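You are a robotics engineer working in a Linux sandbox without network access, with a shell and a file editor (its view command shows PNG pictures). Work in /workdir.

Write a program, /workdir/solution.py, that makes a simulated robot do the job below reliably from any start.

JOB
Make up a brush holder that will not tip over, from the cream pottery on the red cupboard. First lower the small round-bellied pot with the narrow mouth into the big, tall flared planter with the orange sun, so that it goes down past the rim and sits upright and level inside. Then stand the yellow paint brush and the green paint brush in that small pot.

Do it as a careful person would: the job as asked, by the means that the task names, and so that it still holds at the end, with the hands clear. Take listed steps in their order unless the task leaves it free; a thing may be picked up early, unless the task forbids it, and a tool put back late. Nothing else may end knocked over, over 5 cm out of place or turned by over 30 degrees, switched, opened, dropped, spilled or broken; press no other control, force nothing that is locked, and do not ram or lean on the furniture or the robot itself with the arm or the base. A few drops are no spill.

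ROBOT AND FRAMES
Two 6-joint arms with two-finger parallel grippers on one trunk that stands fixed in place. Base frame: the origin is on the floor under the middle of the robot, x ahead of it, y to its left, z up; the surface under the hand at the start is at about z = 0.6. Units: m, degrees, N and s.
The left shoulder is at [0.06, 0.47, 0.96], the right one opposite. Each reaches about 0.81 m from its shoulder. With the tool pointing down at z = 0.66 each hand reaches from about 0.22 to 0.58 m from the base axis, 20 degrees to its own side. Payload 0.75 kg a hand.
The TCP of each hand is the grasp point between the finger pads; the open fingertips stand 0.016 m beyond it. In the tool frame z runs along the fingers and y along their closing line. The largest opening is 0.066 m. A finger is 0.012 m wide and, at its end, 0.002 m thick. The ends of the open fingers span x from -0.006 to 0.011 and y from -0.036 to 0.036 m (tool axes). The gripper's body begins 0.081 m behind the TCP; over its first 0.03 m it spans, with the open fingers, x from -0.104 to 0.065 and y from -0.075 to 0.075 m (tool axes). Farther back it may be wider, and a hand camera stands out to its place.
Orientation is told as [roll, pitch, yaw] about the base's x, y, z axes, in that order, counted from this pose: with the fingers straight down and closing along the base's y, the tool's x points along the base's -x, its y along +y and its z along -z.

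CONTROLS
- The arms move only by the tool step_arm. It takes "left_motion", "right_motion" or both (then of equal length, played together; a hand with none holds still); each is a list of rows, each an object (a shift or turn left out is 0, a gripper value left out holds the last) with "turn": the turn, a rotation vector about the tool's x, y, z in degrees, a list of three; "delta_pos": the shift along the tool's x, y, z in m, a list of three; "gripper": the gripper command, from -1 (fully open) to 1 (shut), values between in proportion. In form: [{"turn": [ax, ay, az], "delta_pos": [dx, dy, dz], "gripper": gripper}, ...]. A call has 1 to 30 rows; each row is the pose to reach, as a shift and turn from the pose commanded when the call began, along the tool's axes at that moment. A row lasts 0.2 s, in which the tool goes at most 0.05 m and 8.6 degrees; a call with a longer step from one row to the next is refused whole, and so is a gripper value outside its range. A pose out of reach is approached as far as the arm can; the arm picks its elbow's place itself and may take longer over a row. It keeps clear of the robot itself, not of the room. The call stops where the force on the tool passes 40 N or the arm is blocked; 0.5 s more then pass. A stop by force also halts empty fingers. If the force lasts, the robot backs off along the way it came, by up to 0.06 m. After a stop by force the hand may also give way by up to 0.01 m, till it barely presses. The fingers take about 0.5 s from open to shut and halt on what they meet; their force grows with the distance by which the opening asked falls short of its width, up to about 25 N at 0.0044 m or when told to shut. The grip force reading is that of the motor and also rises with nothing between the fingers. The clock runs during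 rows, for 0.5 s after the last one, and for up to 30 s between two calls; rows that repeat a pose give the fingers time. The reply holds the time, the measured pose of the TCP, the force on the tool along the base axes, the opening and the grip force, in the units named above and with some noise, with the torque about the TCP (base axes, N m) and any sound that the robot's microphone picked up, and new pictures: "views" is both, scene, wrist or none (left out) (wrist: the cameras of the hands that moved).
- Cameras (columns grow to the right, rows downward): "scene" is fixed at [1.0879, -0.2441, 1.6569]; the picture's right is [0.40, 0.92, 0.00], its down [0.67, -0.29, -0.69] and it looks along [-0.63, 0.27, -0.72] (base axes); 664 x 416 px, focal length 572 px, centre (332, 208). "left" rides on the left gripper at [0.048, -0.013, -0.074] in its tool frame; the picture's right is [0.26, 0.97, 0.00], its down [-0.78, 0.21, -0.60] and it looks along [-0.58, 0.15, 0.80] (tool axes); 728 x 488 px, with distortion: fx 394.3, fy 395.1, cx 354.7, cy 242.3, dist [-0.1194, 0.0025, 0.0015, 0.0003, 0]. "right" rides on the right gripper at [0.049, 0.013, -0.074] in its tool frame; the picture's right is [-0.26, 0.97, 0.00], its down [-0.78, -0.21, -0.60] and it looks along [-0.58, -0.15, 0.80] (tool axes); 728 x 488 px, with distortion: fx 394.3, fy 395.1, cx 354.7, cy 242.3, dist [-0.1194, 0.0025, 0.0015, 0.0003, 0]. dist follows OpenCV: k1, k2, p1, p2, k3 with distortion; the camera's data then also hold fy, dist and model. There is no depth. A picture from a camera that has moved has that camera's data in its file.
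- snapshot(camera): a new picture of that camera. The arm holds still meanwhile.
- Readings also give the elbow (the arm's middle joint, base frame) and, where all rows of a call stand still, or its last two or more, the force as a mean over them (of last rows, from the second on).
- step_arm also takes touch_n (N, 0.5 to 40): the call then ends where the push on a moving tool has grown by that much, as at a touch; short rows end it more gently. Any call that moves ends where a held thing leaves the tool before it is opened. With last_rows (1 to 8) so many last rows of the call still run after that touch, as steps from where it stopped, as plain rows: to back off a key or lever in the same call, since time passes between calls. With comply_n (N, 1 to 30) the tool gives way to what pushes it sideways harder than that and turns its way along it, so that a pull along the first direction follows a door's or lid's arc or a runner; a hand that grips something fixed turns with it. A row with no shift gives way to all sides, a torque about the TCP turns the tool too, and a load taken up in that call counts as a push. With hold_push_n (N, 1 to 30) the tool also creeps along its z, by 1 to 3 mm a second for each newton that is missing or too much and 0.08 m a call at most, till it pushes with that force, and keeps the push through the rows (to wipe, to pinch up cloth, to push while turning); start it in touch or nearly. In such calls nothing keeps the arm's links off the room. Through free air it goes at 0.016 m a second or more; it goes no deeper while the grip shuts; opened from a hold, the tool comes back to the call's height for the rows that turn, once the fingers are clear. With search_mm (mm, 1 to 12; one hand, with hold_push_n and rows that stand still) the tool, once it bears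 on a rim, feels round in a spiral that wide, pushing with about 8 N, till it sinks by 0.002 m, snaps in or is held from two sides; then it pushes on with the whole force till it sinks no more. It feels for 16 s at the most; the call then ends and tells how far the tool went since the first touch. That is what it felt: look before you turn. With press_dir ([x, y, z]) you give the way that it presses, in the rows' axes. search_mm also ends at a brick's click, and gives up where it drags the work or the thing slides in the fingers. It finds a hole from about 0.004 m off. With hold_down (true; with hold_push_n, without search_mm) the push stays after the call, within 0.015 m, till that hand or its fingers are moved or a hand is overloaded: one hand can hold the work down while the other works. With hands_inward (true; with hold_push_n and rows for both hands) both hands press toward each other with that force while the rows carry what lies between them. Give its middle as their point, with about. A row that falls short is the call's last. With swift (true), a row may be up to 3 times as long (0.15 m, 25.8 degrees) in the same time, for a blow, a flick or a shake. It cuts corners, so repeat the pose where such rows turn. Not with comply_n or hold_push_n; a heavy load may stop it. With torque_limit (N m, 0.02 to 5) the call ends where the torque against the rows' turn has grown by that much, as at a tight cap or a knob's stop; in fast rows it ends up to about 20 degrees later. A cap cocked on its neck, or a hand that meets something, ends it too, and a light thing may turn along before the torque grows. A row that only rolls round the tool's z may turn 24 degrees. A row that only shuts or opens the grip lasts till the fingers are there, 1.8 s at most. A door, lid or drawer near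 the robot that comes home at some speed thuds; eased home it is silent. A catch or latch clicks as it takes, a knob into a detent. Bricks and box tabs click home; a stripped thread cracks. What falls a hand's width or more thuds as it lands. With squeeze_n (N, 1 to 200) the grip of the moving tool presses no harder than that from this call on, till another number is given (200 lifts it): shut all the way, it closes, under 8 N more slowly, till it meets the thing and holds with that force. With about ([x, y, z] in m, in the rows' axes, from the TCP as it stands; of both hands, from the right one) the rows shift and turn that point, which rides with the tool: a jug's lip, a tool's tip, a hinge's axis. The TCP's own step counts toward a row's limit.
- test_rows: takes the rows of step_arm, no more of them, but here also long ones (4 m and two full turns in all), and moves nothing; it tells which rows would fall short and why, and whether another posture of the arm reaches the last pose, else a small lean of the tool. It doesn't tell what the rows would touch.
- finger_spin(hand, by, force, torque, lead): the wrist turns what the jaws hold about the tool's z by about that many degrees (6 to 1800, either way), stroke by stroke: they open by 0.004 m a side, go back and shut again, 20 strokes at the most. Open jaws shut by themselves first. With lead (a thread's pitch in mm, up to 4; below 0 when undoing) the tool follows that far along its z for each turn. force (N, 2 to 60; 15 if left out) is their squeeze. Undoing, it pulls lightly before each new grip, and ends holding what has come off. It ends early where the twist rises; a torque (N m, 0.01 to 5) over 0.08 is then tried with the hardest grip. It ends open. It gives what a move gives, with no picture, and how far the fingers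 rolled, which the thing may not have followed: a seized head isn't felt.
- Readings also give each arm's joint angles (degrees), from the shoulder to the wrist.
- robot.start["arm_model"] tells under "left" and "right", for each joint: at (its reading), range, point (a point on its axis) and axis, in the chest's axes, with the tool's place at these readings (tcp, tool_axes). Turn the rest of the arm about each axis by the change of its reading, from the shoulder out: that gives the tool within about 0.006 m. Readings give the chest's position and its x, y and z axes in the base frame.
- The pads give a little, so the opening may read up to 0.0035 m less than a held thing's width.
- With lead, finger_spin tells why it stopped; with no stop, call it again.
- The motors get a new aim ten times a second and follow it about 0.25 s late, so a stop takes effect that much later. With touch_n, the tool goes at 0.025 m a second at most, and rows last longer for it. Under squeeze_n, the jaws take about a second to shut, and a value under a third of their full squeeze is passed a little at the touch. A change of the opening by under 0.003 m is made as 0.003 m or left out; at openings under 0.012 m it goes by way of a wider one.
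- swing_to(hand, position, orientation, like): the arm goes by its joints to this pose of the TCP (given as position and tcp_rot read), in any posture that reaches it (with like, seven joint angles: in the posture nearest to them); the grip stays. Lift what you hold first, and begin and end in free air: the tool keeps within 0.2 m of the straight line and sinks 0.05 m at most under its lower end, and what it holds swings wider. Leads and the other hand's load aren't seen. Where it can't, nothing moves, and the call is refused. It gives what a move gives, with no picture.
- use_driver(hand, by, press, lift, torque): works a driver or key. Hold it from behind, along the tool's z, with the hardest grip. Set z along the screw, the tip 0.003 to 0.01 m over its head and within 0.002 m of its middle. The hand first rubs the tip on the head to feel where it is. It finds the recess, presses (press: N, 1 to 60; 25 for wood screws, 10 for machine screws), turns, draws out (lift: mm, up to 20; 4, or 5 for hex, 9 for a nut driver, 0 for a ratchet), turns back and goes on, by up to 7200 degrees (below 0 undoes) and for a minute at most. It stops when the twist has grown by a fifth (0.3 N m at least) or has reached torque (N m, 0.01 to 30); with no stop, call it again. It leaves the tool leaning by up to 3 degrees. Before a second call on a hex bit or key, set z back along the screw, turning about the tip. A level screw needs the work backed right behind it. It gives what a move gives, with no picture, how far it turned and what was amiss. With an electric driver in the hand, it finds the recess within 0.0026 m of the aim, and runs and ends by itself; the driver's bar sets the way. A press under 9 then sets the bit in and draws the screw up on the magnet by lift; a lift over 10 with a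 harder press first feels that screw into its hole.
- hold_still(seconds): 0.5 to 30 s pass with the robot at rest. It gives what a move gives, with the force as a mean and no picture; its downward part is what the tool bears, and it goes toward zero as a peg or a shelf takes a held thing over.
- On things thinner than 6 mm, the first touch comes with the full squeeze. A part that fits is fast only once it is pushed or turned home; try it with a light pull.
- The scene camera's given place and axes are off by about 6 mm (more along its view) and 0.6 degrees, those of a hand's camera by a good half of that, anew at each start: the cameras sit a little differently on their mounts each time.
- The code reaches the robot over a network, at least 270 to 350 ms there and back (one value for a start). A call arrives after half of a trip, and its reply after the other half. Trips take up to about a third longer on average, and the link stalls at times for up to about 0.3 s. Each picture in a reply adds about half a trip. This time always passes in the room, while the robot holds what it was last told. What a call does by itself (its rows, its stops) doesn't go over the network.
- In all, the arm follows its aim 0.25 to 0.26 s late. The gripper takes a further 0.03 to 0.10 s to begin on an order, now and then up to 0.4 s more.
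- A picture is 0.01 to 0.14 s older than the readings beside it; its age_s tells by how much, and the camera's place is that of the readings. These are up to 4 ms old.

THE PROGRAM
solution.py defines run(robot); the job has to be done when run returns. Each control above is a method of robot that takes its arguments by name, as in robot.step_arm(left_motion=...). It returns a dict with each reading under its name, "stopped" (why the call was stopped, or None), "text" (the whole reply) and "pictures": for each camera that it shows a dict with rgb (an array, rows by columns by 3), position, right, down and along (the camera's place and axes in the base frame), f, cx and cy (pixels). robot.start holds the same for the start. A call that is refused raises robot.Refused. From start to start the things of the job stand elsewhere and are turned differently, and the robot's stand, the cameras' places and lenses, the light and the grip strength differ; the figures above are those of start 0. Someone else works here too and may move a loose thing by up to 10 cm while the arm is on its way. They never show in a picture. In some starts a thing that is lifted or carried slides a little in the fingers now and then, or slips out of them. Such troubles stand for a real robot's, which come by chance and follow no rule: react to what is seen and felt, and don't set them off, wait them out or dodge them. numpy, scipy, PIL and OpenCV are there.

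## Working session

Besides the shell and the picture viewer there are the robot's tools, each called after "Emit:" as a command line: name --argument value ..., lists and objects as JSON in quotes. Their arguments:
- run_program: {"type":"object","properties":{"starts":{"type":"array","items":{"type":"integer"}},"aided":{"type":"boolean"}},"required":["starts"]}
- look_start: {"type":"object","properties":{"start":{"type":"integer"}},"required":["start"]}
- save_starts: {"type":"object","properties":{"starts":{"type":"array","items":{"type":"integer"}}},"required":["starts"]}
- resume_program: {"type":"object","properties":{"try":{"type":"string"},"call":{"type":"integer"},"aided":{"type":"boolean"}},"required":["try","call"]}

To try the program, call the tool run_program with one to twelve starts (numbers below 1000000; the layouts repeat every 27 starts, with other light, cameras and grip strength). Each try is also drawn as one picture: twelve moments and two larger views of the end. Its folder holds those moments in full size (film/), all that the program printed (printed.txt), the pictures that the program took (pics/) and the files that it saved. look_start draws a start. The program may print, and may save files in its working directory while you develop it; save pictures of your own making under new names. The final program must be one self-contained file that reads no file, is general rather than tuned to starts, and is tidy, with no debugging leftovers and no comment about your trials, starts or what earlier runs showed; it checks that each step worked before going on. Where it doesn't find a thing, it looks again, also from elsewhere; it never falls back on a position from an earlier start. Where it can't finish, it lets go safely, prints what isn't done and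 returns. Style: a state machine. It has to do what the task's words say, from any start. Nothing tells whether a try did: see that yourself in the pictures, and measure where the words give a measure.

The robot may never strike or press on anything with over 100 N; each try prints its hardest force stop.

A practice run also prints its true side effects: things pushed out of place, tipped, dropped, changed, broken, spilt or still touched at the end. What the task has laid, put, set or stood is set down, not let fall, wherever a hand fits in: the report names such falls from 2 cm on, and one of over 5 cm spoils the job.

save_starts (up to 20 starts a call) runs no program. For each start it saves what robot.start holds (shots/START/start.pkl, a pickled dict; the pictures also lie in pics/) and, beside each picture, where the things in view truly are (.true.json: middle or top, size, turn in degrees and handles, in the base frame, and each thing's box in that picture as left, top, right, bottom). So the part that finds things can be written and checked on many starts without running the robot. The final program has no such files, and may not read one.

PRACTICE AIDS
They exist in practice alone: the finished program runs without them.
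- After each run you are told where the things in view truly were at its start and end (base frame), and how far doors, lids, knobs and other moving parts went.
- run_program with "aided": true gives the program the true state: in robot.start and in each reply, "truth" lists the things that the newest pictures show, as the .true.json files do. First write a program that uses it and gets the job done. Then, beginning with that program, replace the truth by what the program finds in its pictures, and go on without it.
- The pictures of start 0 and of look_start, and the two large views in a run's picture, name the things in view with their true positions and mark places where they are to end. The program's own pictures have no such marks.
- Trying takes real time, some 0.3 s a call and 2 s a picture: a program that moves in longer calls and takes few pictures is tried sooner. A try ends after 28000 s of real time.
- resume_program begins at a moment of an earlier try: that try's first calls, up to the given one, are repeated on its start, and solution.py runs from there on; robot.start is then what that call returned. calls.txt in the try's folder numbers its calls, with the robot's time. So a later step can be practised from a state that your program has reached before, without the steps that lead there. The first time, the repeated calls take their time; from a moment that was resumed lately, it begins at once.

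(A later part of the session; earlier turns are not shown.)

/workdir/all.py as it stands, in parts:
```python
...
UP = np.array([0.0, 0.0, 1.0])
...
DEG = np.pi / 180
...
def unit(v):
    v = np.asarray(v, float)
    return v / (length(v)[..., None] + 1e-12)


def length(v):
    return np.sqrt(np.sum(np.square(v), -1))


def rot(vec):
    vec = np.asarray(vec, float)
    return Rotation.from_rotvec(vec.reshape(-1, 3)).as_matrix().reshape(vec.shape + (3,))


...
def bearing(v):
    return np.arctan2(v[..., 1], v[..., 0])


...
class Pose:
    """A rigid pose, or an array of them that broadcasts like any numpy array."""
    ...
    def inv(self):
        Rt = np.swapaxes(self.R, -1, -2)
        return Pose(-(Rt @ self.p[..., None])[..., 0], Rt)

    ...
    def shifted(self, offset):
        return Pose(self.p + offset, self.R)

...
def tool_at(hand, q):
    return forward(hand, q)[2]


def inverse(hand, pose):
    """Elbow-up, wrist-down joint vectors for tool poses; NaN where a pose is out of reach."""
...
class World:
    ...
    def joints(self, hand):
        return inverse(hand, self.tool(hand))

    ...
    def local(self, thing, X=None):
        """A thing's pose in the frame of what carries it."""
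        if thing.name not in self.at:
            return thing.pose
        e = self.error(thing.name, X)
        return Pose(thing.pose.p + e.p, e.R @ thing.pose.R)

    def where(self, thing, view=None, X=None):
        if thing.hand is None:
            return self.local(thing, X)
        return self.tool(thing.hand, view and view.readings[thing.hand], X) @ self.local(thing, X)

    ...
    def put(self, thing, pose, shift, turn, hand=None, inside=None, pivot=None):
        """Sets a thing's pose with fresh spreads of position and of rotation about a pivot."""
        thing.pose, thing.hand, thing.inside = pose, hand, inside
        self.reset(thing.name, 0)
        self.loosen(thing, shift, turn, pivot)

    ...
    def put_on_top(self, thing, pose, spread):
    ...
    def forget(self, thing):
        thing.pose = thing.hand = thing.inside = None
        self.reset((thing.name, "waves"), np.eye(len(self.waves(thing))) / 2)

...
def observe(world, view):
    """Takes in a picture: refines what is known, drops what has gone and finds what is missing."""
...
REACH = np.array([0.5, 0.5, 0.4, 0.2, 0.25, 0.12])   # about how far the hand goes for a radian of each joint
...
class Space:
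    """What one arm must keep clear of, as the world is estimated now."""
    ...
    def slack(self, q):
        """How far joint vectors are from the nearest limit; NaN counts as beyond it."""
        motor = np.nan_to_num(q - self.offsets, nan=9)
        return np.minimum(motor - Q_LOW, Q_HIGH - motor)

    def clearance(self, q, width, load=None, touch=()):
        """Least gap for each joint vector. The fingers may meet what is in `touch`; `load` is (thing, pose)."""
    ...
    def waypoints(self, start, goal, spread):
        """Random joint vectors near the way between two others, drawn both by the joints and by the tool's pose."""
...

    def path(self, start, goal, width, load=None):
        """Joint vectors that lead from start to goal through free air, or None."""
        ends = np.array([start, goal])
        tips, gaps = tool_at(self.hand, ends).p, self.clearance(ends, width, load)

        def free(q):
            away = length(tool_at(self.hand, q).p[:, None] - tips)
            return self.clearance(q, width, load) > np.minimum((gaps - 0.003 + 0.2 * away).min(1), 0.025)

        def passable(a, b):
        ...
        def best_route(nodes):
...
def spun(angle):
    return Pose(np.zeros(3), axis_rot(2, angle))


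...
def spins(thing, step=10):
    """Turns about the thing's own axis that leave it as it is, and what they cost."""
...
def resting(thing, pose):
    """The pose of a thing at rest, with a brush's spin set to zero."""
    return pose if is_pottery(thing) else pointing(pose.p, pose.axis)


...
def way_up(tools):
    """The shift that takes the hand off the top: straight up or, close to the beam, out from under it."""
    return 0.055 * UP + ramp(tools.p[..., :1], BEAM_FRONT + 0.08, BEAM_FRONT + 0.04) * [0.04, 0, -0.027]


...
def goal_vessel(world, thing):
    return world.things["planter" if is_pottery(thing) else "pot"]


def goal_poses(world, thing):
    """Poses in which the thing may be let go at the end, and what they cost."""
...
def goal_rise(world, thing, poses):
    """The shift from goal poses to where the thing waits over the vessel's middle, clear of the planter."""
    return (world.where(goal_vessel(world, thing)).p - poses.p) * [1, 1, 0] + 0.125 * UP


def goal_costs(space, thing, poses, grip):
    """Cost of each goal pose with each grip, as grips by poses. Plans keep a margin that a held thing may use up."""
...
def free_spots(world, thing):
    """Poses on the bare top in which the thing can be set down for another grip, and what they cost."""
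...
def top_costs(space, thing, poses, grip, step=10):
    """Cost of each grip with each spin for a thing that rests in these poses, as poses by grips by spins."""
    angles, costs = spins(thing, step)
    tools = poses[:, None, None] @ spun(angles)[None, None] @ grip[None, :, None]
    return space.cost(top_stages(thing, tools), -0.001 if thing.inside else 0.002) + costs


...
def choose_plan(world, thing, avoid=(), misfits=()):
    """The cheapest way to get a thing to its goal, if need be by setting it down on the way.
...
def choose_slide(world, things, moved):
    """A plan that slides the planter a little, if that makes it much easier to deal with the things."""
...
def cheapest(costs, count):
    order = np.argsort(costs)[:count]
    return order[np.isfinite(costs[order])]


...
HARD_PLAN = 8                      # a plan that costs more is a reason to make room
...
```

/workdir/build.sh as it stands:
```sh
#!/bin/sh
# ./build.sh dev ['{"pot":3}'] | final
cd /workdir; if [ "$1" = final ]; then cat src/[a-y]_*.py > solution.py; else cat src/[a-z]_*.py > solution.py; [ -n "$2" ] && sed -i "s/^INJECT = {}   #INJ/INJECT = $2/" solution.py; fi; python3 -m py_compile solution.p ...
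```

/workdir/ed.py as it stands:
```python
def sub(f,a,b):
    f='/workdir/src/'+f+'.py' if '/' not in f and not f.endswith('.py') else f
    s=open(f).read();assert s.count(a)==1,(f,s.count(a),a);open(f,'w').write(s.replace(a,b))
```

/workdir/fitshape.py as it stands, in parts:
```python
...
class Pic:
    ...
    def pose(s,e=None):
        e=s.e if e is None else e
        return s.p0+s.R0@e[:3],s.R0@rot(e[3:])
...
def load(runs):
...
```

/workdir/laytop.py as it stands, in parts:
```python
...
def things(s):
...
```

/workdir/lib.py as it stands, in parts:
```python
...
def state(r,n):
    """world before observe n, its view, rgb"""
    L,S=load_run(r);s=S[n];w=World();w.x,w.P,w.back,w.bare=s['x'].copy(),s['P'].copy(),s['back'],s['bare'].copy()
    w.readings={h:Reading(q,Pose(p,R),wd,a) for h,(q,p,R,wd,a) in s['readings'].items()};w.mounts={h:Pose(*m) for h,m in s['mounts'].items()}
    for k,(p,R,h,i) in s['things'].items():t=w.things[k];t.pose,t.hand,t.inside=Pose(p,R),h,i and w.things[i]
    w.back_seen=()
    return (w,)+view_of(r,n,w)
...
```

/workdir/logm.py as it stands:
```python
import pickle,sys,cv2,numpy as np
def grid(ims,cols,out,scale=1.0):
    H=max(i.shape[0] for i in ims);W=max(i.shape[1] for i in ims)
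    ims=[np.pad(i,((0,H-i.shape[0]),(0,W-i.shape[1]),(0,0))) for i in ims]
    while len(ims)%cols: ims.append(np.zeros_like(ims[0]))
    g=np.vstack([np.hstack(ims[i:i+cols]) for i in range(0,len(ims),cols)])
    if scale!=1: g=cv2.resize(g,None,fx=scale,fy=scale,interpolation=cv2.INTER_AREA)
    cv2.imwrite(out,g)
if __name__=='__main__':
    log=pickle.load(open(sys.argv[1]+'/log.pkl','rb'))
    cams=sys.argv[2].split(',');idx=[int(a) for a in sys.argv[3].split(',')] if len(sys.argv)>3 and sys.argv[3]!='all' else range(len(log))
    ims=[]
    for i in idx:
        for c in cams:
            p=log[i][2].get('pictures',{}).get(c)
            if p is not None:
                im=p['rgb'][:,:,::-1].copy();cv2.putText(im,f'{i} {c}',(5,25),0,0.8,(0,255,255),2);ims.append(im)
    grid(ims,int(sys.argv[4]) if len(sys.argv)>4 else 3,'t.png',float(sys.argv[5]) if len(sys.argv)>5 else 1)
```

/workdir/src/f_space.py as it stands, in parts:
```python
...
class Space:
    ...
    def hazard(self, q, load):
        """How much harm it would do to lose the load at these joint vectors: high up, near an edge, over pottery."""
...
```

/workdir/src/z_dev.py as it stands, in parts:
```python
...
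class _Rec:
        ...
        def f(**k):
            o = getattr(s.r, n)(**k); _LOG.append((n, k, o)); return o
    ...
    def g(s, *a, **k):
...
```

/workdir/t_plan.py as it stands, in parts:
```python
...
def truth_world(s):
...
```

```bash
cd /workdir && cat > t_p444b.py <<'EOF'
from lib import *
w,v,_=state('044_start444',51);observe(w,v);t=w.things['green'];hand='left'
sp=Space(w,hand);load=(t,w.local(t));q0=w.joints(hand)
grip=w.local(t).inv()[None];spots,costs=free_spots(w,t);c=top_costs(sp,t,spots,grip)[:,0]+costs[:,None]
mid=spots.p+.09*spots.axis
near=np.flatnonzero((length(mid[:,:2]-[.465,.3])<.015)&np.isfinite(c).any(1))
goals=[spots[a]@spun(spins(t)[0][c[a].argmin()]) for a in near]
for i in cheapest(c.ravel(),40)[::13]:
    a,b=np.unravel_index(i,c.shape);goals.append(spots[a]@spun(spins(t)[0][b]))
for goal in goals:
    T=goal.shifted(.03*UP)@w.local(t).inv();q=inverse(hand,T)
    t0=time.time();ps=[sp.path(q0,q,.007,load) for _ in range(3)];dt=time.time()-t0
    def mc(p):
        if p is None:return None
        p=np.vstack([q0,p]);return round(1e3*min(sp.clearance(np.linspace(a,b,40),.007,load).min() for a,b in zip(p,p[1:]))),len(p)-1
    print((goal.p+.09*goal.axis).round(3),np.degrees(bearing(goal.axis)).round(),np.degrees(q).round(),'clear %.3f'%sp.clearance(q,.007,load),[mc(p) for p in ps],'%.1fs'%dt,'direct',mc(q[None]))
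EOF
python3 t_p444b.py
```

```text
[0.45  0.3   0.604] 120.0 [-26.  64. -21.  -1.  64.  36.] clear 0.022 [(22, 3), (22, 4), (22, 3)] 7.1s direct (-6, 1)
[0.45  0.3   0.604] 150.0 [-25.  62. -19.   1.  60.   5.] clear 0.028 [(26, 3), (25, 3), (25, 2)] 6.1s direct (-8, 1)
[0.45  0.3   0.604] -60.0 [-15.  47.  24. -44.  14. -93.] clear 0.008 [(8, 3), (8, 2), (8, 2)] 0.2s direct (8, 1)
[0.45  0.3   0.604] -30.0 [ -16.   46.   26.  -64.   14. -105.] clear 0.014 [(14, 2), (14, 3), (14, 2)] 0.4s direct (14, 1)
[0.325 0.35  0.604] 180.0 [-19.  47.  21.  -8.  34. -12.] clear 0.021 [None, None, None] 6.0s direct (-8, 1)
[0.3   0.4   0.604] 150.0 [-20.  45.  29.   5.  29.   6.] clear 0.030 [None, None, None] 7.4s direct (-8, 1)
[0.3   0.425 0.604] 120.0 [-23.  44.  35.  21.  23.  17.] clear 0.030 [None, None, None] 8.5s direct (-9, 1)
[0.225 0.325 0.604] 180.0 [-30.  43.  39. -20.  21. -11.] clear 0.030 [None, None, None] 7.0s direct (-8, 1)
```

```bash
cd /workdir && cat > e.py <<'EOF'
from ed import sub
sub('f_space','''np.minimum((gaps - 0.003 + 0.2 * away).min(1), 0.025)''','''np.minimum((gaps - 0.003 + 0.2 * away).min(1), margin)''')
sub('f_space','''        tips, gaps = tool_at(self.hand, ends).p, self.clearance(ends, width, load)
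''','''        tips, gaps, margin = tool_at(self.hand, ends).p, self.clearance(ends, width, load), 0.025
''')
sub('f_space','''        for spread in (0.5, 1, 1.6):
''','''        for spread, margin in ((0.5, margin), (1, margin), (1.6, margin), (0.5, 0.018), (0.8, 0.014)):
''')
EOF
python3 e.py && python3 t_p444b.py
```

```text
[0.45  0.3   0.604] 120.0 [-26.  64. -21.  -1.  64.  36.] clear 0.022 [(22, 3), (22, 4), (22, 3)] 7.2s direct (-6, 1)
[0.45  0.3   0.604] 150.0 [-25.  62. -19.   1.  60.   5.] clear 0.028 [(26, 3), (25, 3), (25, 2)] 6.2s direct (-8, 1)
[0.45  0.3   0.604] -60.0 [-15.  47.  24. -44.  14. -93.] clear 0.008 [(8, 3), (8, 2), (8, 2)] 0.2s direct (8, 1)
[0.45  0.3   0.604] -30.0 [ -16.   46.   26.  -64.   14. -105.] clear 0.014 [(14, 2), (14, 3), (14, 2)] 0.4s direct (14, 1)
[0.325 0.35  0.604] 180.0 [-19.  47.  21.  -8.  34. -12.] clear 0.021 [None, None, (21, 3)] 9.5s direct (-8, 1)
[0.3   0.4   0.604] 150.0 [-20.  45.  29.   5.  29.   6.] clear 0.030 [None, None, None] 11.7s direct (-8, 1)
[0.3   0.425 0.604] 120.0 [-23.  44.  35.  21.  23.  17.] clear 0.030 [None, None, None] 14.3s direct (-9, 1)
[0.225 0.325 0.604] 180.0 [-30.  43.  39. -20.  21. -11.] clear 0.030 [None, None, None] 11.8s direct (-8, 1)
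```

```bash
cd /workdir && cat > t_p444c.py <<'EOF'
from lib import *
w,v,_=state('044_start444',51);observe(w,v);t=w.things['green'];hand='left'
sp=Space(w,hand);load=(t,w.local(t));q0=w.joints(hand)
q=np.array([-20,45,29,5,29,6])*DEG
L=np.linspace(q0,q,21)
print('all ',np.round(1e3*sp.clearance(L,.007,load)))
print('noload',np.round(1e3*sp.clearance(L,.007)))
for n in('planter','yellow','bowl'):
    s2=Space(w,hand,without=w.things[n]);print(n,np.round(1e3*s2.clearance(L,.007,load)))
print(np.round(1e3*tool_at(hand,L).p[::2]).T)
for spread in(.5,1,1.6):
    n=sp.waypoints(q0,q,spread);a=n[sp.slack(n).min(1)>0];c=sp.clearance(a,.007,load);f=a[c>.025]
    def ok(a,b):
        steps = int(np.abs((b - a) * REACH).sum() / 0.012) + 2
        return sp.clearance(np.linspace(a,b,steps),.007,load).min()
    print(spread,len(n),len(a),len(f),'from start',sum(ok(q0,x)>.024 for x in f),'from goal',sum(ok(q,x)>.025 for x in f))
    print(np.degrees(np.sort(f[:,5])).round()[::6])
EOF
python3 t_p444c.py
```

```text
all  [27. 27. 26. 25. 24. 20. 14. -6. -6. -3.  4.  4.  4.  5.  7. 10. 13. 17. 22. 26. 31.]
noload [27. 27. 26. 25. 26. 26. 24. 23. 22. 21. 20. 20. 20. 21. 21. 22. 23. 25. 27. 29. 31.]
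planter [27. 27. 26. 26. 24. 20. 16. -1. -6. -3.  5.  4.  4.  5.  7. 10. 13. 17. 22. 26. 31.]
yellow [27. 27. 26. 25. 24. 20. 14. -6. -6. -3.  4.  4.  4.  5.  7. 10. 13. 17. 22. 26. 31.]
bowl [27. 27. 26. 25. 24. 20. 14. -6. -6. -3.  4.  4.  4.  5.  7. 10. 13. 17. 22. 26. 31.]
[[527. 511. 495. 477. 459. 440. 421. 401. 380. 359. 338.]
 [201. 220. 239. 257. 276. 294. 312. 329. 346. 362. 378.]
 [654. 648. 644. 640. 638. 637. 637. 638. 640. 643. 647.]]
0.5 600 571 104 from start 17 from goal 83
[-146. -134. -120.  -69.  -40.  -27.  -12.   -6.   -4.    1.    3.    4.    5.    6.    6.    7.    7.   10.]
1 600 540 66 from start 18 from goal 40
[-148. -137. -117.  -96.  -54.  -24.  -12.   -2.    3.    5.    7.]
1.6 600 497 66 from start 24 from goal 37
[-157. -137. -122. -104.  -77.  -45.  -26.   -9.   -4.    3.   11.]
```

```bash
cd /workdir && cat > t_paths.py <<'EOF'
"""benchmark of loaded paths: builds cases once (paths.pkl), then measures Space.path"""
from t_plan import *
import os,copy
def cases():
    out=[]
    for s in range(27):
        w=truth_world(s);moved=np.zeros(3)
        for n in('pot','yellow','green'):
            t=w.things[n]
            for k in range(4):
                p=choose_plan(w,t)
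                if p is None or p.cost>HARD_PLAN:
                    p2=choose_slide(w,[t]+[w.things[m] for m in('yellow','green') if m!=n and not w.things[m].inside],moved)
                    if p2:
                        d=p2.relay.p-w.where(p2.thing).p;moved=moved+d
                        for x in w.things.values():
                            if x.inside:x.pose=x.pose.shifted(d)
                        w.put_on_top(p2.thing,p2.relay,.002);continue
                if p is None:break
                T=resting(t,w.where(t))@spun(p.spin)@p.grip;T=T.shifted(.75*way_up(T));q0=inverse(p.hand,T);grip=spun(p.spin if n=='pot' else 0)@p.grip
                sp=Space(w,p.hand,without=t,other_arm=False);qs=[]
                def best(poses,costs):
                    costs=costs+.5*length((inverse(p.hand,poses@grip[None])-q0)*REACH);o=cheapest(np.nan_to_num(costs.ravel(),nan=np.inf,posinf=np.inf),1)
                    return poses[np.unravel_index(o[0],costs.shape)] if len(o) else None
                def top(spots,c):return best(spots[:,None]@spun(spins(t)[0]),top_costs(sp,t,spots,grip[None])[:,0]+c[:,None])
                if p.relay is None:
                    goals,c=goal_poses(w,t);G=best(goals,c+goal_costs(sp,t,goals,grip[None])[0]);qs.append(('goal',inverse(p.hand,G.shifted(goal_rise(w,t,G))@grip)))
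                else:
                    qs.append(('relay',inverse(p.hand,top(p.relay[None],np.zeros(1)).shifted(.03*UP)@grip)))
                spots,c=free_spots(w,t);g=top(spots,c+.5*w.random.random(len(c)))
                if g is not None:qs.append(('spot',inverse(p.hand,g.shifted(.03*UP)@grip)))
                th={k:(x.pose.p,x.pose.R,x.inside and x.inside.name) for k,x in w.things.items() if x.known}
                for kind,q in qs:out.append((s,n,kind,p.hand,th,w.back,q0,q,(grip.inv().p,grip.inv().R)))
                if p.relay is None:break
                w.put_on_top(t,p.relay,.002)
            if n!='pot':G=Pose(G.p,rot(5*DEG*unit(np.cross(UP,G.axis)))@G.R)
            w.put(t,G,[0,0,0],[0,0,0],None,goal_vessel(w,t))
    return out
if not os.path.exists('paths.pkl'):pickle.dump(cases(),open('paths.pkl','wb'))
C=pickle.load(open('paths.pkl','rb'));w=truth_world(0);res=[];t0=time.time()
for s,n,kind,hand,th,back,q0,q,l in C:
    for k,x in w.things.items():
        if k in th:w.put(x,Pose(*th[k][:2]),[0,0,0],[0,0,0],None,th[k][2] and w.things[th[k][2]])
        else:w.forget(x)
    w.back=back;t=w.things[n];sp=Space(w,hand,without=t,other_arm=False);load=(t,Pose(*l))
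    t1=time.time();p=sp.path(q0,q,.007,load);dt=time.time()-t1
    if p is None:print('FAIL',s,n,kind,np.degrees(q0).round(),np.degrees(q).round(),'%.1fs'%dt);continue
    p=np.vstack([q0,p]);L=np.vstack([np.linspace(a,b,20) for a,b in zip(p,p[1:])])
    res.append((length(np.diff(p,axis=0)*REACH).sum(),(sp.hazard(L[1:],load)*length(np.diff(L,axis=0)*REACH)).sum(),dt))
print(len(C),'cases',len(res),'ok; mean len, hazard, time',np.mean(res,0),'max time',np.max(res,0)[2])
EOF
cp src/f_space.py /tmp/f_margin.py; cp old/src_v8/f_space.py src/f_space.py; time python3 t_paths.py
```

```text
FAIL 12 pot spot [-43.  60. -28. -22.  42.  -1.] [-24.  42.  17.   9.  54. 137.] 2.4s
FAIL 12 green relay [ -24.   60.  -11.  -42.   28. -122.] [-26.  56.  -0.   2.  59.   3.] 1.3s
FAIL 12 green spot [ -24.   60.  -11.  -42.   28. -122.] [-24.  49.  22.   4.  43.   3.] 1.5s
FAIL 14 pot spot [-40.  56. -21.  18.  42.  38.] [-23.  32.  40.  20.  35. -71.] 2.5s
FAIL 14 green spot [-18.  47.  13.  -8.  26.  49.] [-62.  59. -13.   4.  40. -35.] 1.8s
FAIL 15 green goal [-67.  60. -17.  15.  36. -48.] [-14.  43.   7. -93.  76. -51.] 2.2s
FAIL 26 green spot [-28.  61. -19. -13.  35.  39.] [-58.  60. -13.  14.  31. -39.] 1.5s
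204 cases 197 ok; mean len, hazard, time [0.354 0.529 0.539] max time 3.3722281455993652
real	4m51.169s
user	5m33.934s
sys	0m1.136s
```

```bash
cd /workdir && cat > e.py <<'EOF'
from ed import sub
sub('f_space','''    def path(self, start, goal, width, load=None):
''','''    def burrow(self, ends, free):
        """Grows free steps from both ends till they meet, for narrow passages; returns the way, or None."""
        trees = [[end[None]] for end in ends]
        for turn in range(16):
            aims = self.waypoints(*ends, 1.2)
            aims, ways = aims[self.slack(aims).min(1) > 0][:50], {}
            for side in (turn % 2, 1 - turn % 2):
                tips = np.array([way[-1] for way in trees[side]])
                nearest = length((aims[:, None] - tips) * REACH).argmin(1)
                steps = aims - tips[nearest]
                shares = np.minimum(np.arange(1, 21) * 0.012 / (np.abs(steps) @ REACH + 1e-9)[:, None], 1)
                lines = tips[nearest, None] + shares[..., None] * steps[:, None]
                last = np.cumprod(free(lines.reshape(-1, 6)).reshape(shares.shape), 1).sum(1) - 1
                grown = {i: np.vstack([trees[side][nearest[i]], lines[i, last[i]]]) for i in np.flatnonzero(last > 0)}
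                met = next((i for i in grown if ways and shares[i, last[i]] == 1), None)
                if met is not None:
                    way = np.vstack([grown[met][:-1], ways[met][::-1]])
                    return way[::-1] if side else way
                trees[side] += grown.values()
                ways = dict(enumerate(grown.values()))
                aims = np.array([way[-1] for way in ways.values()]).reshape(-1, 6)
        return None

    def path(self, start, goal, width, load=None):
''')
sub('f_space','''        for spread in (0.5, 1, 1.6):
            route = best_route(self.waypoints(start, goal, spread))
            if route is not None:
                break
''','''        for spread in (0.5, 1, 1.6):
            route = best_route(self.waypoints(start, goal, spread))
            if route is not None:
                break
        else:
            way = self.burrow(ends, free)
            route = None if way is None else best_route(way[1:-1])
''')
EOF
python3 e.py && python3 t_p444b.py
```

```text
[0.45  0.3   0.604] 120.0 [-26.  64. -21.  -1.  64.  36.] clear 0.022 [(22, 3), (22, 4), (22, 3)] 7.6s direct (-6, 1)
[0.45  0.3   0.604] 150.0 [-25.  62. -19.   1.  60.   5.] clear 0.028 [(26, 3), (25, 3), (25, 2)] 6.5s direct (-8, 1)
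[0.45  0.3   0.604] -60.0 [-15.  47.  24. -44.  14. -93.] clear 0.008 [(8, 3), (8, 2), (8, 2)] 0.2s direct (8, 1)
[0.45  0.3   0.604] -30.0 [ -16.   46.   26.  -64.   14. -105.] clear 0.014 [(14, 2), (14, 3), (14, 2)] 0.4s direct (14, 1)
[0.325 0.35  0.604] 180.0 [-19.  47.  21.  -8.  34. -12.] clear 0.021 [(21, 3), (21, 4), (21, 3)] 11.7s direct (-8, 1)
[0.3   0.4   0.604] 150.0 [-20.  45.  29.   5.  29.   6.] clear 0.030 [(26, 4), None, (25, 2)] 10.9s direct (-8, 1)
[0.3   0.425 0.604] 120.0 [-23.  44.  35.  21.  23.  17.] clear 0.030 [None, (26, 3), None] 11.0s direct (-9, 1)
[0.225 0.325 0.604] 180.0 [-30.  43.  39. -20.  21. -11.] clear 0.030 [None, (26, 3), None] 9.2s direct (-8, 1)
```

```bash
cd /workdir && cat > t_p444d.py <<'EOF'
from lib import *
w,v,_=state('044_start444',51);observe(w,v);t=w.things['green'];hand='left'
sp=Space(w,hand);load=(t,w.local(t));q0=w.joints(hand)
for margin in(.025,.02,.016):
  for q in np.array([[-20,45,29,5,29,6],[-23,44,35,21,23,17],[-30,43,39,-20,21,-11]])*DEG:
    ends=np.array([q0,q]);tips,gaps=tool_at(hand,ends).p,sp.clearance(ends,.007,load)
    def free(q):
        away=length(tool_at(hand,q).p[:,None]-tips)
        return sp.clearance(q,.007,load)>np.minimum((gaps-.003+.2*away).min(1),margin)
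    t0=time.time();r=[sp.burrow(ends,free) for _ in range(5)];dt=(time.time()-t0)/5
    def ok(p):return all(free(np.linspace(a,b,int(np.abs((b-a)*REACH).sum()/.012)+2)).all() for a,b in zip(p,p[1:]))
    print(margin,[None if p is None else (len(p),ok(p)) for p in r],'%.1f'%dt)
EOF
python3 t_p444d.py
```

```text
0.025 [None, (14, True), (11, True), (10, True), None] 0.6
0.025 [(13, True), (11, True), None, (12, True), None] 0.5
0.025 [(14, True), (11, True), (12, True), (11, True), (11, True)] 0.5
0.02 [(10, True), (10, True), (15, True), (10, True), (11, True)] 0.4
0.02 [(14, True), (14, True), None, None, (11, True)] 0.7
0.02 [(13, True), (13, True), (10, True), (13, True), (10, True)] 0.5
0.016 [(15, True), (14, True), (13, True), (12, True), (14, True)] 0.5
0.016 [(9, True), None, None, (9, True), None] 0.5
0.016 [(11, True), None, (8, True), (11, True), (11, True)] 0.4
```

```bash
cd /workdir && cat > e.py <<'EOF'
from ed import sub
sub('f_space','for turn in range(16):','for turn in range(50):')
EOF
python3 e.py && python3 t_p444b.py && time python3 t_paths.py
```

```text
[0.45  0.3   0.604] 120.0 [-26.  64. -21.  -1.  64.  36.] clear 0.022 [(22, 3), (22, 4), (22, 3)] 7.2s direct (-6, 1)
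[0.45  0.3   0.604] 150.0 [-25.  62. -19.   1.  60.   5.] clear 0.028 [(26, 3), (25, 3), (25, 2)] 6.2s direct (-8, 1)
[0.45  0.3   0.604] -60.0 [-15.  47.  24. -44.  14. -93.] clear 0.008 [(8, 3), (8, 2), (8, 2)] 0.2s direct (8, 1)
[0.45  0.3   0.604] -30.0 [ -16.   46.   26.  -64.   14. -105.] clear 0.014 [(14, 2), (14, 3), (14, 2)] 0.4s direct (14, 1)
[0.325 0.35  0.604] 180.0 [-19.  47.  21.  -8.  34. -12.] clear 0.021 [(21, 3), (21, 4), (21, 3)] 10.3s direct (-8, 1)
[0.3   0.4   0.604] 150.0 [-20.  45.  29.   5.  29.   6.] clear 0.030 [(26, 4), (25, 5), (27, 5)] 12.2s direct (-8, 1)
[0.3   0.425 0.604] 120.0 [-23.  44.  35.  21.  23.  17.] clear 0.030 [(25, 6), (25, 6), (26, 2)] 13.2s direct (-9, 1)
[0.225 0.325 0.604] 180.0 [-30.  43.  39. -20.  21. -11.] clear 0.030 [(25, 4), (27, 4), (26, 3)] 11.4s direct (-8, 1)
204 cases 204 ok; mean len, hazard, time [0.364 0.574 0.544] max time 3.594768762588501
real	1m54.779s
user	1m55.738s
sys	0m0.104s
```

```bash
cd /workdir && grep -n "burrow" src/*.py && cat > t_p444e.py <<'EOF'
from lib import *
w,v,_=state('044_start444',51);observe(w,v);t=w.things['green'];hand='left'
sp=Space(w,hand);load=(t,w.local(t));q0=w.joints(hand);q=np.array([-20,45,29,5,29,6])*DEG
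ends=np.array([q0,q])
t0=time.time();print(sp.burrow(ends,lambda q:sp.clearance(q,.007,load)>1),time.time()-t0)
t0=time.time();print(sp.burrow(ends,lambda x:(sp.clearance(x,.007,load)>.02)&(np.abs(x[:,5]+1)>.2)),time.time()-t0)
EOF
python3 t_p444e.py; ./build.sh dev; awk 'length>120' solution.py | head
```

```text
src/f_space.py:139:    def burrow(self, ends, free):
src/f_space.py:192:            way = self.burrow(ends, free)
None 1.5571861267089844
None 1.8472566604614258
2579 solution.py
            if o: cv2.circle(im, (int(round(p[0] * 8)), int(round(p[1] * 8))), 8 if len(u) > 2 else 20, (255, 255, 0) if thing.name in ('pot', 'yellow') else (255, 0, 255) if thing.name == 'green' else (0, 255, 0), -1 if len(u) > 2 else 1, cv2.LINE_AA, 3)
    s = t.name[:3] + ("*" if t.hand else "@" if t.inside else "") + str(np.round(1e3 * c).astype(int).tolist()).replace(" ", "")
    return s + ("t%.0f" % tilt if is_pottery(t) and 30 > tilt > .5 else "t%.0fy%.0f" % (tilt, np.degrees(bearing(P.axis))) if tilt >= 30 else "" if is_pottery(t) else "t%.0fy%.0f" % (tilt, np.degrees(np.arctan2(P.axis[1], P.axis[0]))))
    _STATES.append(dict(call=len(_LOG) - 1, camera=view.camera, x=world.x.copy(), P=world.P.astype("f8"), readings={h: (r.q, r.pose.p, r.pose.R, r.width, r.angles) for h, r in world.readings.items()}, mounts={h: (m.p, m.R) for h, m in world.mounts.items()}, back=world.back, bare=world.bare.copy(),
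        things={n: (t.pose.p, t.pose.R, t.hand, t.inside and t.inside.name) for n, t in world.things.items() if t.known}))
    _t(f"  v{n} {view.camera[0]}", *[_pose(world, t) for t in world.things.values() if t.name not in ("bowl", "cup")], *[f"{k[:3]}{a}/{b}" for k, (a, b) in m.items() if k not in ("bowl", "cup")])
    _t("   locate", _pose(world, brush), brush.inside and brush.inside.name, r, np.array([100 * brush_scores(world, v, brush, world.where(brush)[None])[0] for v in views]).astype(int) if brush.known else "")
        if n and "centre" in t: out.append(n + str(np.round(1e3 * np.array(t["centre"])).astype(int).tolist()).replace(" ", "") + "t%.0fy%.0f" % (t.get("tilt", 0), t.get("yaw", 0)))
    if th is None or _STATE[0] != "carry" or len(commands) < 9 or INJECT.get(th.name, 0) <= 0: return _se(s, commands, width, **o)
    P = s.world.where(th); _t("  INJECTED", th.name, k, "of", len(commands), 1e3 * (P.p + P.axis * th.height / 2), "t%.0f" % np.degrees(tilt(P)))
```

Emit:
run_program --starts '[444,471,498,525,473,474,458,453]'

```text
start 444: the program ran to its end; ended at 332 s after 123 calls; force stops 0; side effects: none; picture: runs/045_start444/film.png
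truly, at the start (base frame, m): sun pinch pot middle [0.484, 0.05, 0.641], turned -53.0 degrees; sun planter top [0.4, 0.17, 0.607], turned -53.0 degrees; paint brush middle [0.366, -0.045, 0.604], turned -37.0 degrees; paint brush middle [0.546, 0.168, 0.604], turned -49.0 degrees; envelope pack middle [0.535, 0.354, 1.024], turned -45.0 degrees; saucer middle [0.689, 0.251, 1.03], turned -53.0 degrees; sun planter middle [0.4, 0.17, 0.657], turned -53.0 degrees; voucher stand middle [0.59, 0.416, 1.105], turned -45.0 degrees; striped mug middle [0.439, 0.495, 1.051], turned -45.0 degrees; cream bud vase middle [0.689, 0.251, 1.078], turned -53.0 degrees; candle holder middle [0.771, 0.17, 1.039], turned -45.0 degrees; key bunch middle [0.218, 0.198, 0.61], turned -25.0 degrees; rota sheet middle [0.209, 0.191, 0.601], its own corners [[0.095, 0.257, 0.601], [0.116, 0.099, 0.6], [0.324, 0.126, 0.605], [0.303, 0.284, 0.6]], 100% lying open; candle middle [0.771, 0.17, 1.135], turned -45.0 degrees; glazed vase middle [0.325, 0.608, 1.086], turned 88.0 degrees; sun bowl middle [0.591, -0.054, 0.636], turned -65.0 degrees
truly, at the end (base frame, m): sun pinch pot middle [0.37, 0.144, 0.648], turned -165.0 degrees; sun planter top [0.372, 0.146, 0.607], turned -65.0 degrees; paint brush middle [0.341, 0.141, 0.689], turned -170.0 degrees; sun cup top [0.37, 0.144, 0.614], turned -165.0 degrees; paint brush middle [0.399, 0.153, 0.691], turned 33.0 degrees; striped mug middle [0.439, 0.495, 1.051], turned -45.0 degrees; glazed vase middle [0.325, 0.608, 1.086], turned 88.0 degrees; envelope pack middle [0.535, 0.354, 1.024], turned -45.0 degrees; voucher stand middle [0.59, 0.416, 1.105], turned -45.0 degrees; cream bud vase middle [0.689, 0.251, 1.078], turned -53.0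 degrees
truly, parts that move: red cupboard right door turns from 0 (shut) to 110 (open) degrees: 0 at the start, 0 to 0 on the way, 0 at the end
Done: the pot sits in the planter and both brushes stand in it

start 471: the program ran to its end; ended at 328 s after 125 calls; force stops 0; side effects: none; picture: runs/045_start471/film.png
truly, at the start (base frame, m): sun pinch pot middle [0.484, 0.05, 0.641], turned -53.0 degrees; sun planter top [0.4, 0.17, 0.607], turned -53.0 degrees; paint brush middle [0.366, -0.045, 0.604], turned -37.0 degrees; sun cup top [0.484, 0.05, 0.607], turned -53.0 degrees; paint brush middle [0.546, 0.168, 0.604], turned -49.0 degrees; envelope pack middle [0.535, 0.354, 1.024], turned -45.0 degrees; striped mug middle [0.439, 0.495, 1.051], turned -45.0 degrees; voucher stand middle [0.59, 0.416, 1.105], turned -45.0 degrees; saucer middle [0.689, 0.251, 1.03], turned -53.0 degrees; cream bud vase middle [0.689, 0.251, 1.078], turned -53.0 degrees; glazed vase middle [0.325, 0.608, 1.086], turned 88.0 degrees; candle holder middle [0.771, 0.17, 1.039], turned -45.0 degrees; sun planter middle [0.4, 0.17, 0.657], turned -53.0 degrees; candle middle [0.771, 0.17, 1.135], turned -45.0 degrees; sun bowl middle [0.591, -0.054, 0.636], turned -65.0 degrees
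truly, at the end (base frame, m): sun pinch pot middle [0.376, 0.142, 0.648], turned -160.0 degrees; sun planter top [0.375, 0.146, 0.607], turned -65.0 degrees; paint brush middle [0.349, 0.13, 0.69], turned -151.0 degrees; sun cup top [0.376, 0.142, 0.614], turned -160.0 degrees; paint brush middle [0.406, 0.15, 0.691], turned 30.0 degrees; striped mug middle [0.439, 0.495, 1.051], turned -45.0 degrees; glazed vase middle [0.325, 0.608, 1.086], turned 88.0 degrees; envelope pack middle [0.535, 0.354, 1.024], turned -45.0 degrees; voucher stand middle [0.59, 0.416, 1.105], turned -45.0 degrees; cream bud vase middle [0.689, 0.251, 1.078], turned -53.0 degrees; saucer middle [0.689, 0.251, 1.03], turned -53.0 degrees
truly, parts that move: red cupboard right door turns from 0 (shut) to 110 (open) degrees: 0 at the start, 0 to 0 on the way, 0 at the end
Done: the pot sits in the planter and both brushes stand in it

start 498: the program ran to its end; ended at 335 s after 127 calls; force stops 0; side effects: none; picture: runs/045_start498/film.png
truly, at the start (base frame, m): sun pinch pot middle [0.484, 0.05, 0.641], turned -53.0 degrees; sun planter top [0.4, 0.17, 0.607], turned -53.0 degrees; paint brush middle [0.366, -0.045, 0.604], turned -37.0 degrees; sun cup top [0.484, 0.05, 0.607], turned -53.0 degrees; paint brush middle [0.546, 0.168, 0.604], turned -49.0 degrees; envelope pack middle [0.535, 0.354, 1.024], turned -45.0 degrees; voucher stand middle [0.59, 0.416, 1.105], turned -45.0 degrees; saucer middle [0.689, 0.251, 1.03], turned -53.0 degrees; cream bud vase middle [0.689, 0.251, 1.078], turned -53.0 degrees; sun planter middle [0.4, 0.17, 0.657], turned -53.0 degrees; key bunch middle [0.218, 0.198, 0.61], turned -25.0 degrees; rota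 sheet middle [0.209, 0.191, 0.601], its own corners [[0.095, 0.257, 0.601], [0.116, 0.099, 0.6], [0.324, 0.126, 0.605], [0.303, 0.284, 0.6]], 100% lying open; sun bowl middle [0.591, -0.054, 0.636], turned -65.0 degrees
truly, at the end (base frame, m): sun pinch pot middle [0.371, 0.149, 0.648], turned -135.0 degrees; sun planter top [0.37, 0.15, 0.607], turned -58.0 degrees; paint brush middle [0.343, 0.157, 0.69], turned 157.0 degrees; sun cup top [0.371, 0.149, 0.614], turned -135.0 degrees; paint brush middle [0.403, 0.152, 0.702], turned -9.0 degrees; envelope pack middle [0.535, 0.354, 1.024], turned -45.0 degrees; cream bud vase middle [0.689, 0.251, 1.078], turned -53.0 degrees; saucer middle [0.689, 0.251, 1.03], turned -53.0 degrees
truly, parts that move: red cupboard right door turns from 0 (shut) to 110 (open) degrees: 0 at the start, 0 to 0 on the way, 0 at the end
Done: the pot sits in the planter and both brushes stand in it

start 525: the program ran to its end; ended at 398 s after 164 calls; force stops 0; side effects: none; picture: runs/045_start525/film.png
truly, at the start (base frame, m): sun pinch pot middle [0.484, 0.05, 0.641], turned -53.0 degrees; sun planter top [0.4, 0.17, 0.607], turned -53.0 degrees; paint brush middle [0.366, -0.045, 0.604], turned -37.0 degrees; sun cup top [0.484, 0.05, 0.607], turned -53.0 degrees; paint brush middle [0.546, 0.168, 0.604], turned -49.0 degrees; envelope pack middle [0.535, 0.354, 1.024], turned -45.0 degrees; striped mug middle [0.439, 0.495, 1.051], turned -45.0 degrees; voucher stand middle [0.59, 0.416, 1.105], turned -45.0 degrees; saucer middle [0.689, 0.251, 1.03], turned -53.0 degrees; cream bud vase middle [0.689, 0.251, 1.078], turned -53.0 degrees; sun planter middle [0.4, 0.17, 0.657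], turned -53.0 degrees; sun bowl middle [0.591, -0.054, 0.636], turned -65.0 degrees; candle holder middle [0.771, 0.17, 1.039], turned -45.0 degrees; candle middle [0.771, 0.17, 1.135], turned -45.0 degrees; doodled cup middle [0.658, -0.205, 0.635], turned -53.0 degrees; key bunch middle [0.218, 0.198, 0.61], turned -25.0 degrees
truly, at the end (base frame, m): sun pinch pot middle [0.384, 0.141, 0.648], turned -138.0 degrees; sun planter top [0.384, 0.142, 0.607], turned -53.0 degrees; paint brush middle [0.408, 0.124, 0.689], turned -34.0 degrees; sun cup top [0.384, 0.141, 0.614], turned -138.0 degrees; paint brush middle [0.358, 0.157, 0.692], turned 168.0 degrees; striped mug middle [0.439, 0.495, 1.051], turned -45.0 degrees; envelope pack middle [0.535, 0.354, 1.024], turned -45.0 degrees; voucher stand middle [0.59, 0.416, 1.105], turned -45.0 degrees; cream bud vase middle [0.689, 0.251, 1.078], turned -53.0 degrees; saucer middle [0.689, 0.251, 1.03], turned -53.0 degrees
truly, parts that move: red cupboard right door turns from 0 (shut) to 110 (open) degrees: 0 at the start, 0 to 0 on the way, 0 at the end
Setback: the right arm stopped in row 7 (right hand): the held thing left the tool; the commanded pose is now the measured one
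Done: the pot sits in the planter and both brushes stand in it

start 473: the program ran to its end; ended at 342 s after 127 calls; force stops 0; side effects: none; picture: runs/045_start473/film.png
truly, at the start (base frame, m): sun pinch pot middle [0.491, 0.131, 0.641], turned 129.0 degrees; sun planter top [0.384, 0.213, 0.607], turned 44.0 degrees; paint brush middle [0.355, -0.045, 0.604], turned -76.0 degrees; sun cup top [0.491, 0.131, 0.607], turned 129.0 degrees; paint brush middle [0.483, 0.286, 0.604], turned 120.0 degrees; envelope pack middle [0.499, 0.389, 1.024], turned -45.0 degrees; saucer middle [0.654, 0.287, 1.03], turned -53.0 degrees; cream bud vase middle [0.654, 0.287, 1.078], turned -53.0 degrees; sun planter middle [0.384, 0.213, 0.657], turned 44.0 degrees; sun bowl middle [0.555, -0.019, 0.636], turned -65.0 degrees; key bunch middle [0.183, 0.234, 0.61], turned -25.0 degrees; rota sheet middle [0.174, 0.227, 0.601], its own corners [[0.06, 0.292, 0.601], [0.08, 0.134, 0.6], [0.289, 0.161, 0.605], [0.267, 0.32, 0.6]], 100% lying open
truly, at the end (base frame, m): sun pinch pot middle [0.369, 0.179, 0.648], turned 159.0 degrees; sun planter top [0.367, 0.181, 0.607], turned 44.0 degrees; paint brush middle [0.341, 0.169, 0.689], turned -152.0 degrees; sun cup top [0.369, 0.179, 0.614], turned 159.0 degrees; paint brush middle [0.396, 0.163, 0.702], turned -16.0 degrees; cream bud vase middle [0.654, 0.287, 1.078], turned -53.0 degrees; saucer middle [0.654, 0.287, 1.03], turned -53.0 degrees
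truly, parts that move: red cupboard right door turns from 0 (shut) to 110 (open) degrees: 0 at the start, 0 to 0 on the way, 0 at the end
Done: the pot sits in the planter and both brushes stand in it

start 474: the program ran to its end; ended at 344 s after 139 calls; force stops 0; side effects: none; picture: runs/045_start474/film.png
truly, at the start (base frame, m): sun pinch pot middle [0.378, -0.057, 0.641], turned -98.0 degrees; sun planter top [0.454, 0.137, 0.607], turned -5.0 degrees; paint brush middle [0.222, 0.021, 0.604], turned 120.0 degrees; sun cup top [0.378, -0.057, 0.607], turned -98.0 degrees; paint brush middle [0.525, -0.134, 0.604], turned -60.0 degrees; envelope pack middle [0.628, 0.122, 1.024], turned -90.0 degrees; sun planter middle [0.454, 0.137, 0.657], turned -5.0 degrees; candle holder middle [0.665, -0.175, 1.039], turned -90.0 degrees; card pack middle [0.662, -0.294, 1.059], turned -90.0 degrees; card holder middle [0.661, -0.294, 1.072], turned -90.0 degrees; candle middle [0.665, -0.175, 1.135], turned -90.0 degrees; striped mug middle [0.66, 0.29, 1.051], turned -90.0 degrees; terracotta cup middle [0.625, -0.408, 1.054], turned -98.0 degrees; saucer middle [0.665, -0.06, 1.03], turned -98.0 degrees; cream bud vase middle [0.665, -0.06, 1.078], turned -98.0 degrees; voucher stand middle [0.711, 0.127, 1.105], turned -90.0 degrees
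truly, at the end (base frame, m): sun pinch pot middle [0.455, 0.135, 0.648], turned -73.0 degrees; paint brush middle [0.426, 0.13, 0.689], turned -162.0 degrees; paint brush middle [0.436, 0.111, 0.7], turned -143.0 degrees; terracotta cup middle [0.625, -0.408, 1.054], turned -98.0 degrees; card pack middle [0.662, -0.294, 1.059], turned -90.0 degrees; striped mug middle [0.66, 0.29, 1.051], turned -90.0 degrees; glazed vase middle [0.66, 0.45, 1.086], turned 43.0 degrees; card holder middle [0.661, -0.294, 1.072], turned -90.0 degrees; envelope pack middle [0.628, 0.122, 1.024], turned -90.0 degrees; candle middle [0.665, -0.175, 1.135], turned -90.0 degrees; candle holder middle [0.665, -0.175, 1.039], turned -90.0 degrees; pink bud vase middle [0.69, -0.483, 1.096], turned -98.0 degrees; glazed pinch pot middle [0.66, 0.57, 1.051], turned -171.0 degrees
truly, parts that move: red cupboard right door turns from 0 (shut) to 110 (open) degrees: 0 at the start, 0 to 0 on the way, 0 at the end
Setback: the left arm stopped in row 7 (left hand): the held thing left the tool; the commanded pose is now the measured one
Setback: the left arm stopped in row 5 (left hand): the held thing left the tool; the commanded pose is now the measured one
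Done: the pot sits in the planter and both brushes stand in it

start 458: the program ran to its end; ended at 219 s after 94 calls; force stops 0; side effects: none; picture: runs/045_start458/film.png
truly, at the start (base frame, m): sun pinch pot middle [0.449, 0.086, 0.641], turned -53.0 degrees; sun planter top [0.365, 0.205, 0.607], turned -53.0 degrees; paint brush middle [0.313, 0.002, 0.604], turned 136.0 degrees; sun cup top [0.449, 0.086, 0.607], turned -53.0 degrees; paint brush middle [0.515, 0.228, 0.604], turned -57.0 degrees; envelope pack middle [0.499, 0.389, 1.024], turned -45.0 degrees; saucer middle [0.654, 0.287, 1.03], turned -53.0 degrees; sun planter middle [0.365, 0.205, 0.657], turned -53.0 degrees; cream bud vase middle [0.654, 0.287, 1.078], turned -53.0 degrees; candle holder middle [0.735, 0.205, 1.039], turned -45.0 degrees; key bunch middle [0.183, 0.234, 0.61], turned -25.0 degrees; rota sheet middle [0.174, 0.227, 0.601], its own corners [[0.059, 0.292, 0.601], [0.08, 0.134, 0.6], [0.288, 0.161, 0.605], [0.267, 0.32, 0.6]], 100% lying open; sun bowl middle [0.555, -0.019, 0.636], turned -65.0 degrees
truly, at the end (base frame, m): sun pinch pot middle [0.367, 0.204, 0.648], turned -23.0 degrees; sun planter top [0.365, 0.205, 0.607], turned -53.0 degrees; paint brush middle [0.345, 0.223, 0.689], turned 136.0 degrees; sun cup top [0.367, 0.204, 0.614], turned -23.0 degrees; paint brush middle [0.392, 0.186, 0.692], turned -15.0 degrees; envelope pack middle [0.499, 0.389, 1.024], turned -45.0 degrees; cream bud vase middle [0.654, 0.287, 1.078], turned -53.0 degrees; saucer middle [0.654, 0.287, 1.03], turned -53.0 degrees
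truly, parts that move: red cupboard right door turns from 0 (shut) to 110 (open) degrees: 0 at the start, 0 to 0 on the way, 0 at the end
Done: the pot sits in the planter and both brushes stand in it

start 453: the program ran to its end; ended at 226 s after 94 calls; force stops 0; side effects: none; picture: runs/045_start453/film.png
truly, at the start (base frame, m): sun pinch pot middle [0.378, -0.307, 0.641], turned -98.0 degrees; sun planter top [0.484, -0.116, 0.607], turned 152.0 degrees; paint brush middle [0.241, -0.406, 0.604], turned 86.0 degrees; sun cup top [0.378, -0.307, 0.607], turned -98.0 degrees; paint brush middle [0.518, -0.371, 0.604], turned -78.0 degrees; envelope pack middle [0.628, -0.128, 1.024], turned -90.0 degrees; striped mug middle [0.66, 0.04, 1.051], turned -90.0 degrees; sun planter middle [0.484, -0.116, 0.657], turned 152.0 degrees; candle holder middle [0.665, -0.425, 1.039], turned -90.0 degrees; key bunch middle [0.295, -0.014, 0.61], turned -70.0 degrees; sun bowl middle [0.379, -0.456, 0.636], turned -110.0 degrees; rota sheet middle [0.283, -0.013, 0.601], its own corners [[0.249, 0.115, 0.601], [0.152, -0.012, 0.6], [0.318, -0.14, 0.605], [0.415, -0.013, 0.6]], 100% lying open; card pack middle [0.662, -0.543, 1.059], turned -90.0 degrees; saucer middle [0.665, -0.309, 1.03], turned -98.0 degrees; card holder middle [0.661, -0.543, 1.072], turned -90.0 degrees; candle middle [0.665, -0.425, 1.135], turned -90.0 degrees
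truly, at the end (base frame, m): sun pinch pot middle [0.485, -0.115, 0.648], turned 158.0 degrees; sun planter top [0.484, -0.116, 0.607], turned 152.0 degrees; paint brush middle [0.457, -0.125, 0.689], turned -150.0 degrees; sun cup top [0.485, -0.115, 0.614], turned 158.0 degrees; paint brush middle [0.514, -0.119, 0.69], turned 3.0 degrees; cream bud vase middle [0.665, -0.309, 1.078], turned -98.0 degrees; candle middle [0.665, -0.425, 1.135], turned -90.0 degrees; saucer middle [0.665, -0.309, 1.03], turned -98.0 degrees; candle holder middle [0.665, -0.425, 1.039], turned -90.0 degrees; glazed vase middle [0.66, 0.2, 1.086], turned 43.0 degrees; envelope pack middle [0.628, -0.128, 1.024], turned -90.0 degrees; card pack middle [0.662, -0.543, 1.059], turned -90.0 degrees; card holder middle [0.661, -0.543, 1.072], turned -90.0 degrees
Setback: the right arm stopped in row 6 (right hand): the held thing left the tool; the commanded pose is now the measured one
Done: the pot sits in the planter and both brushes stand in it
```

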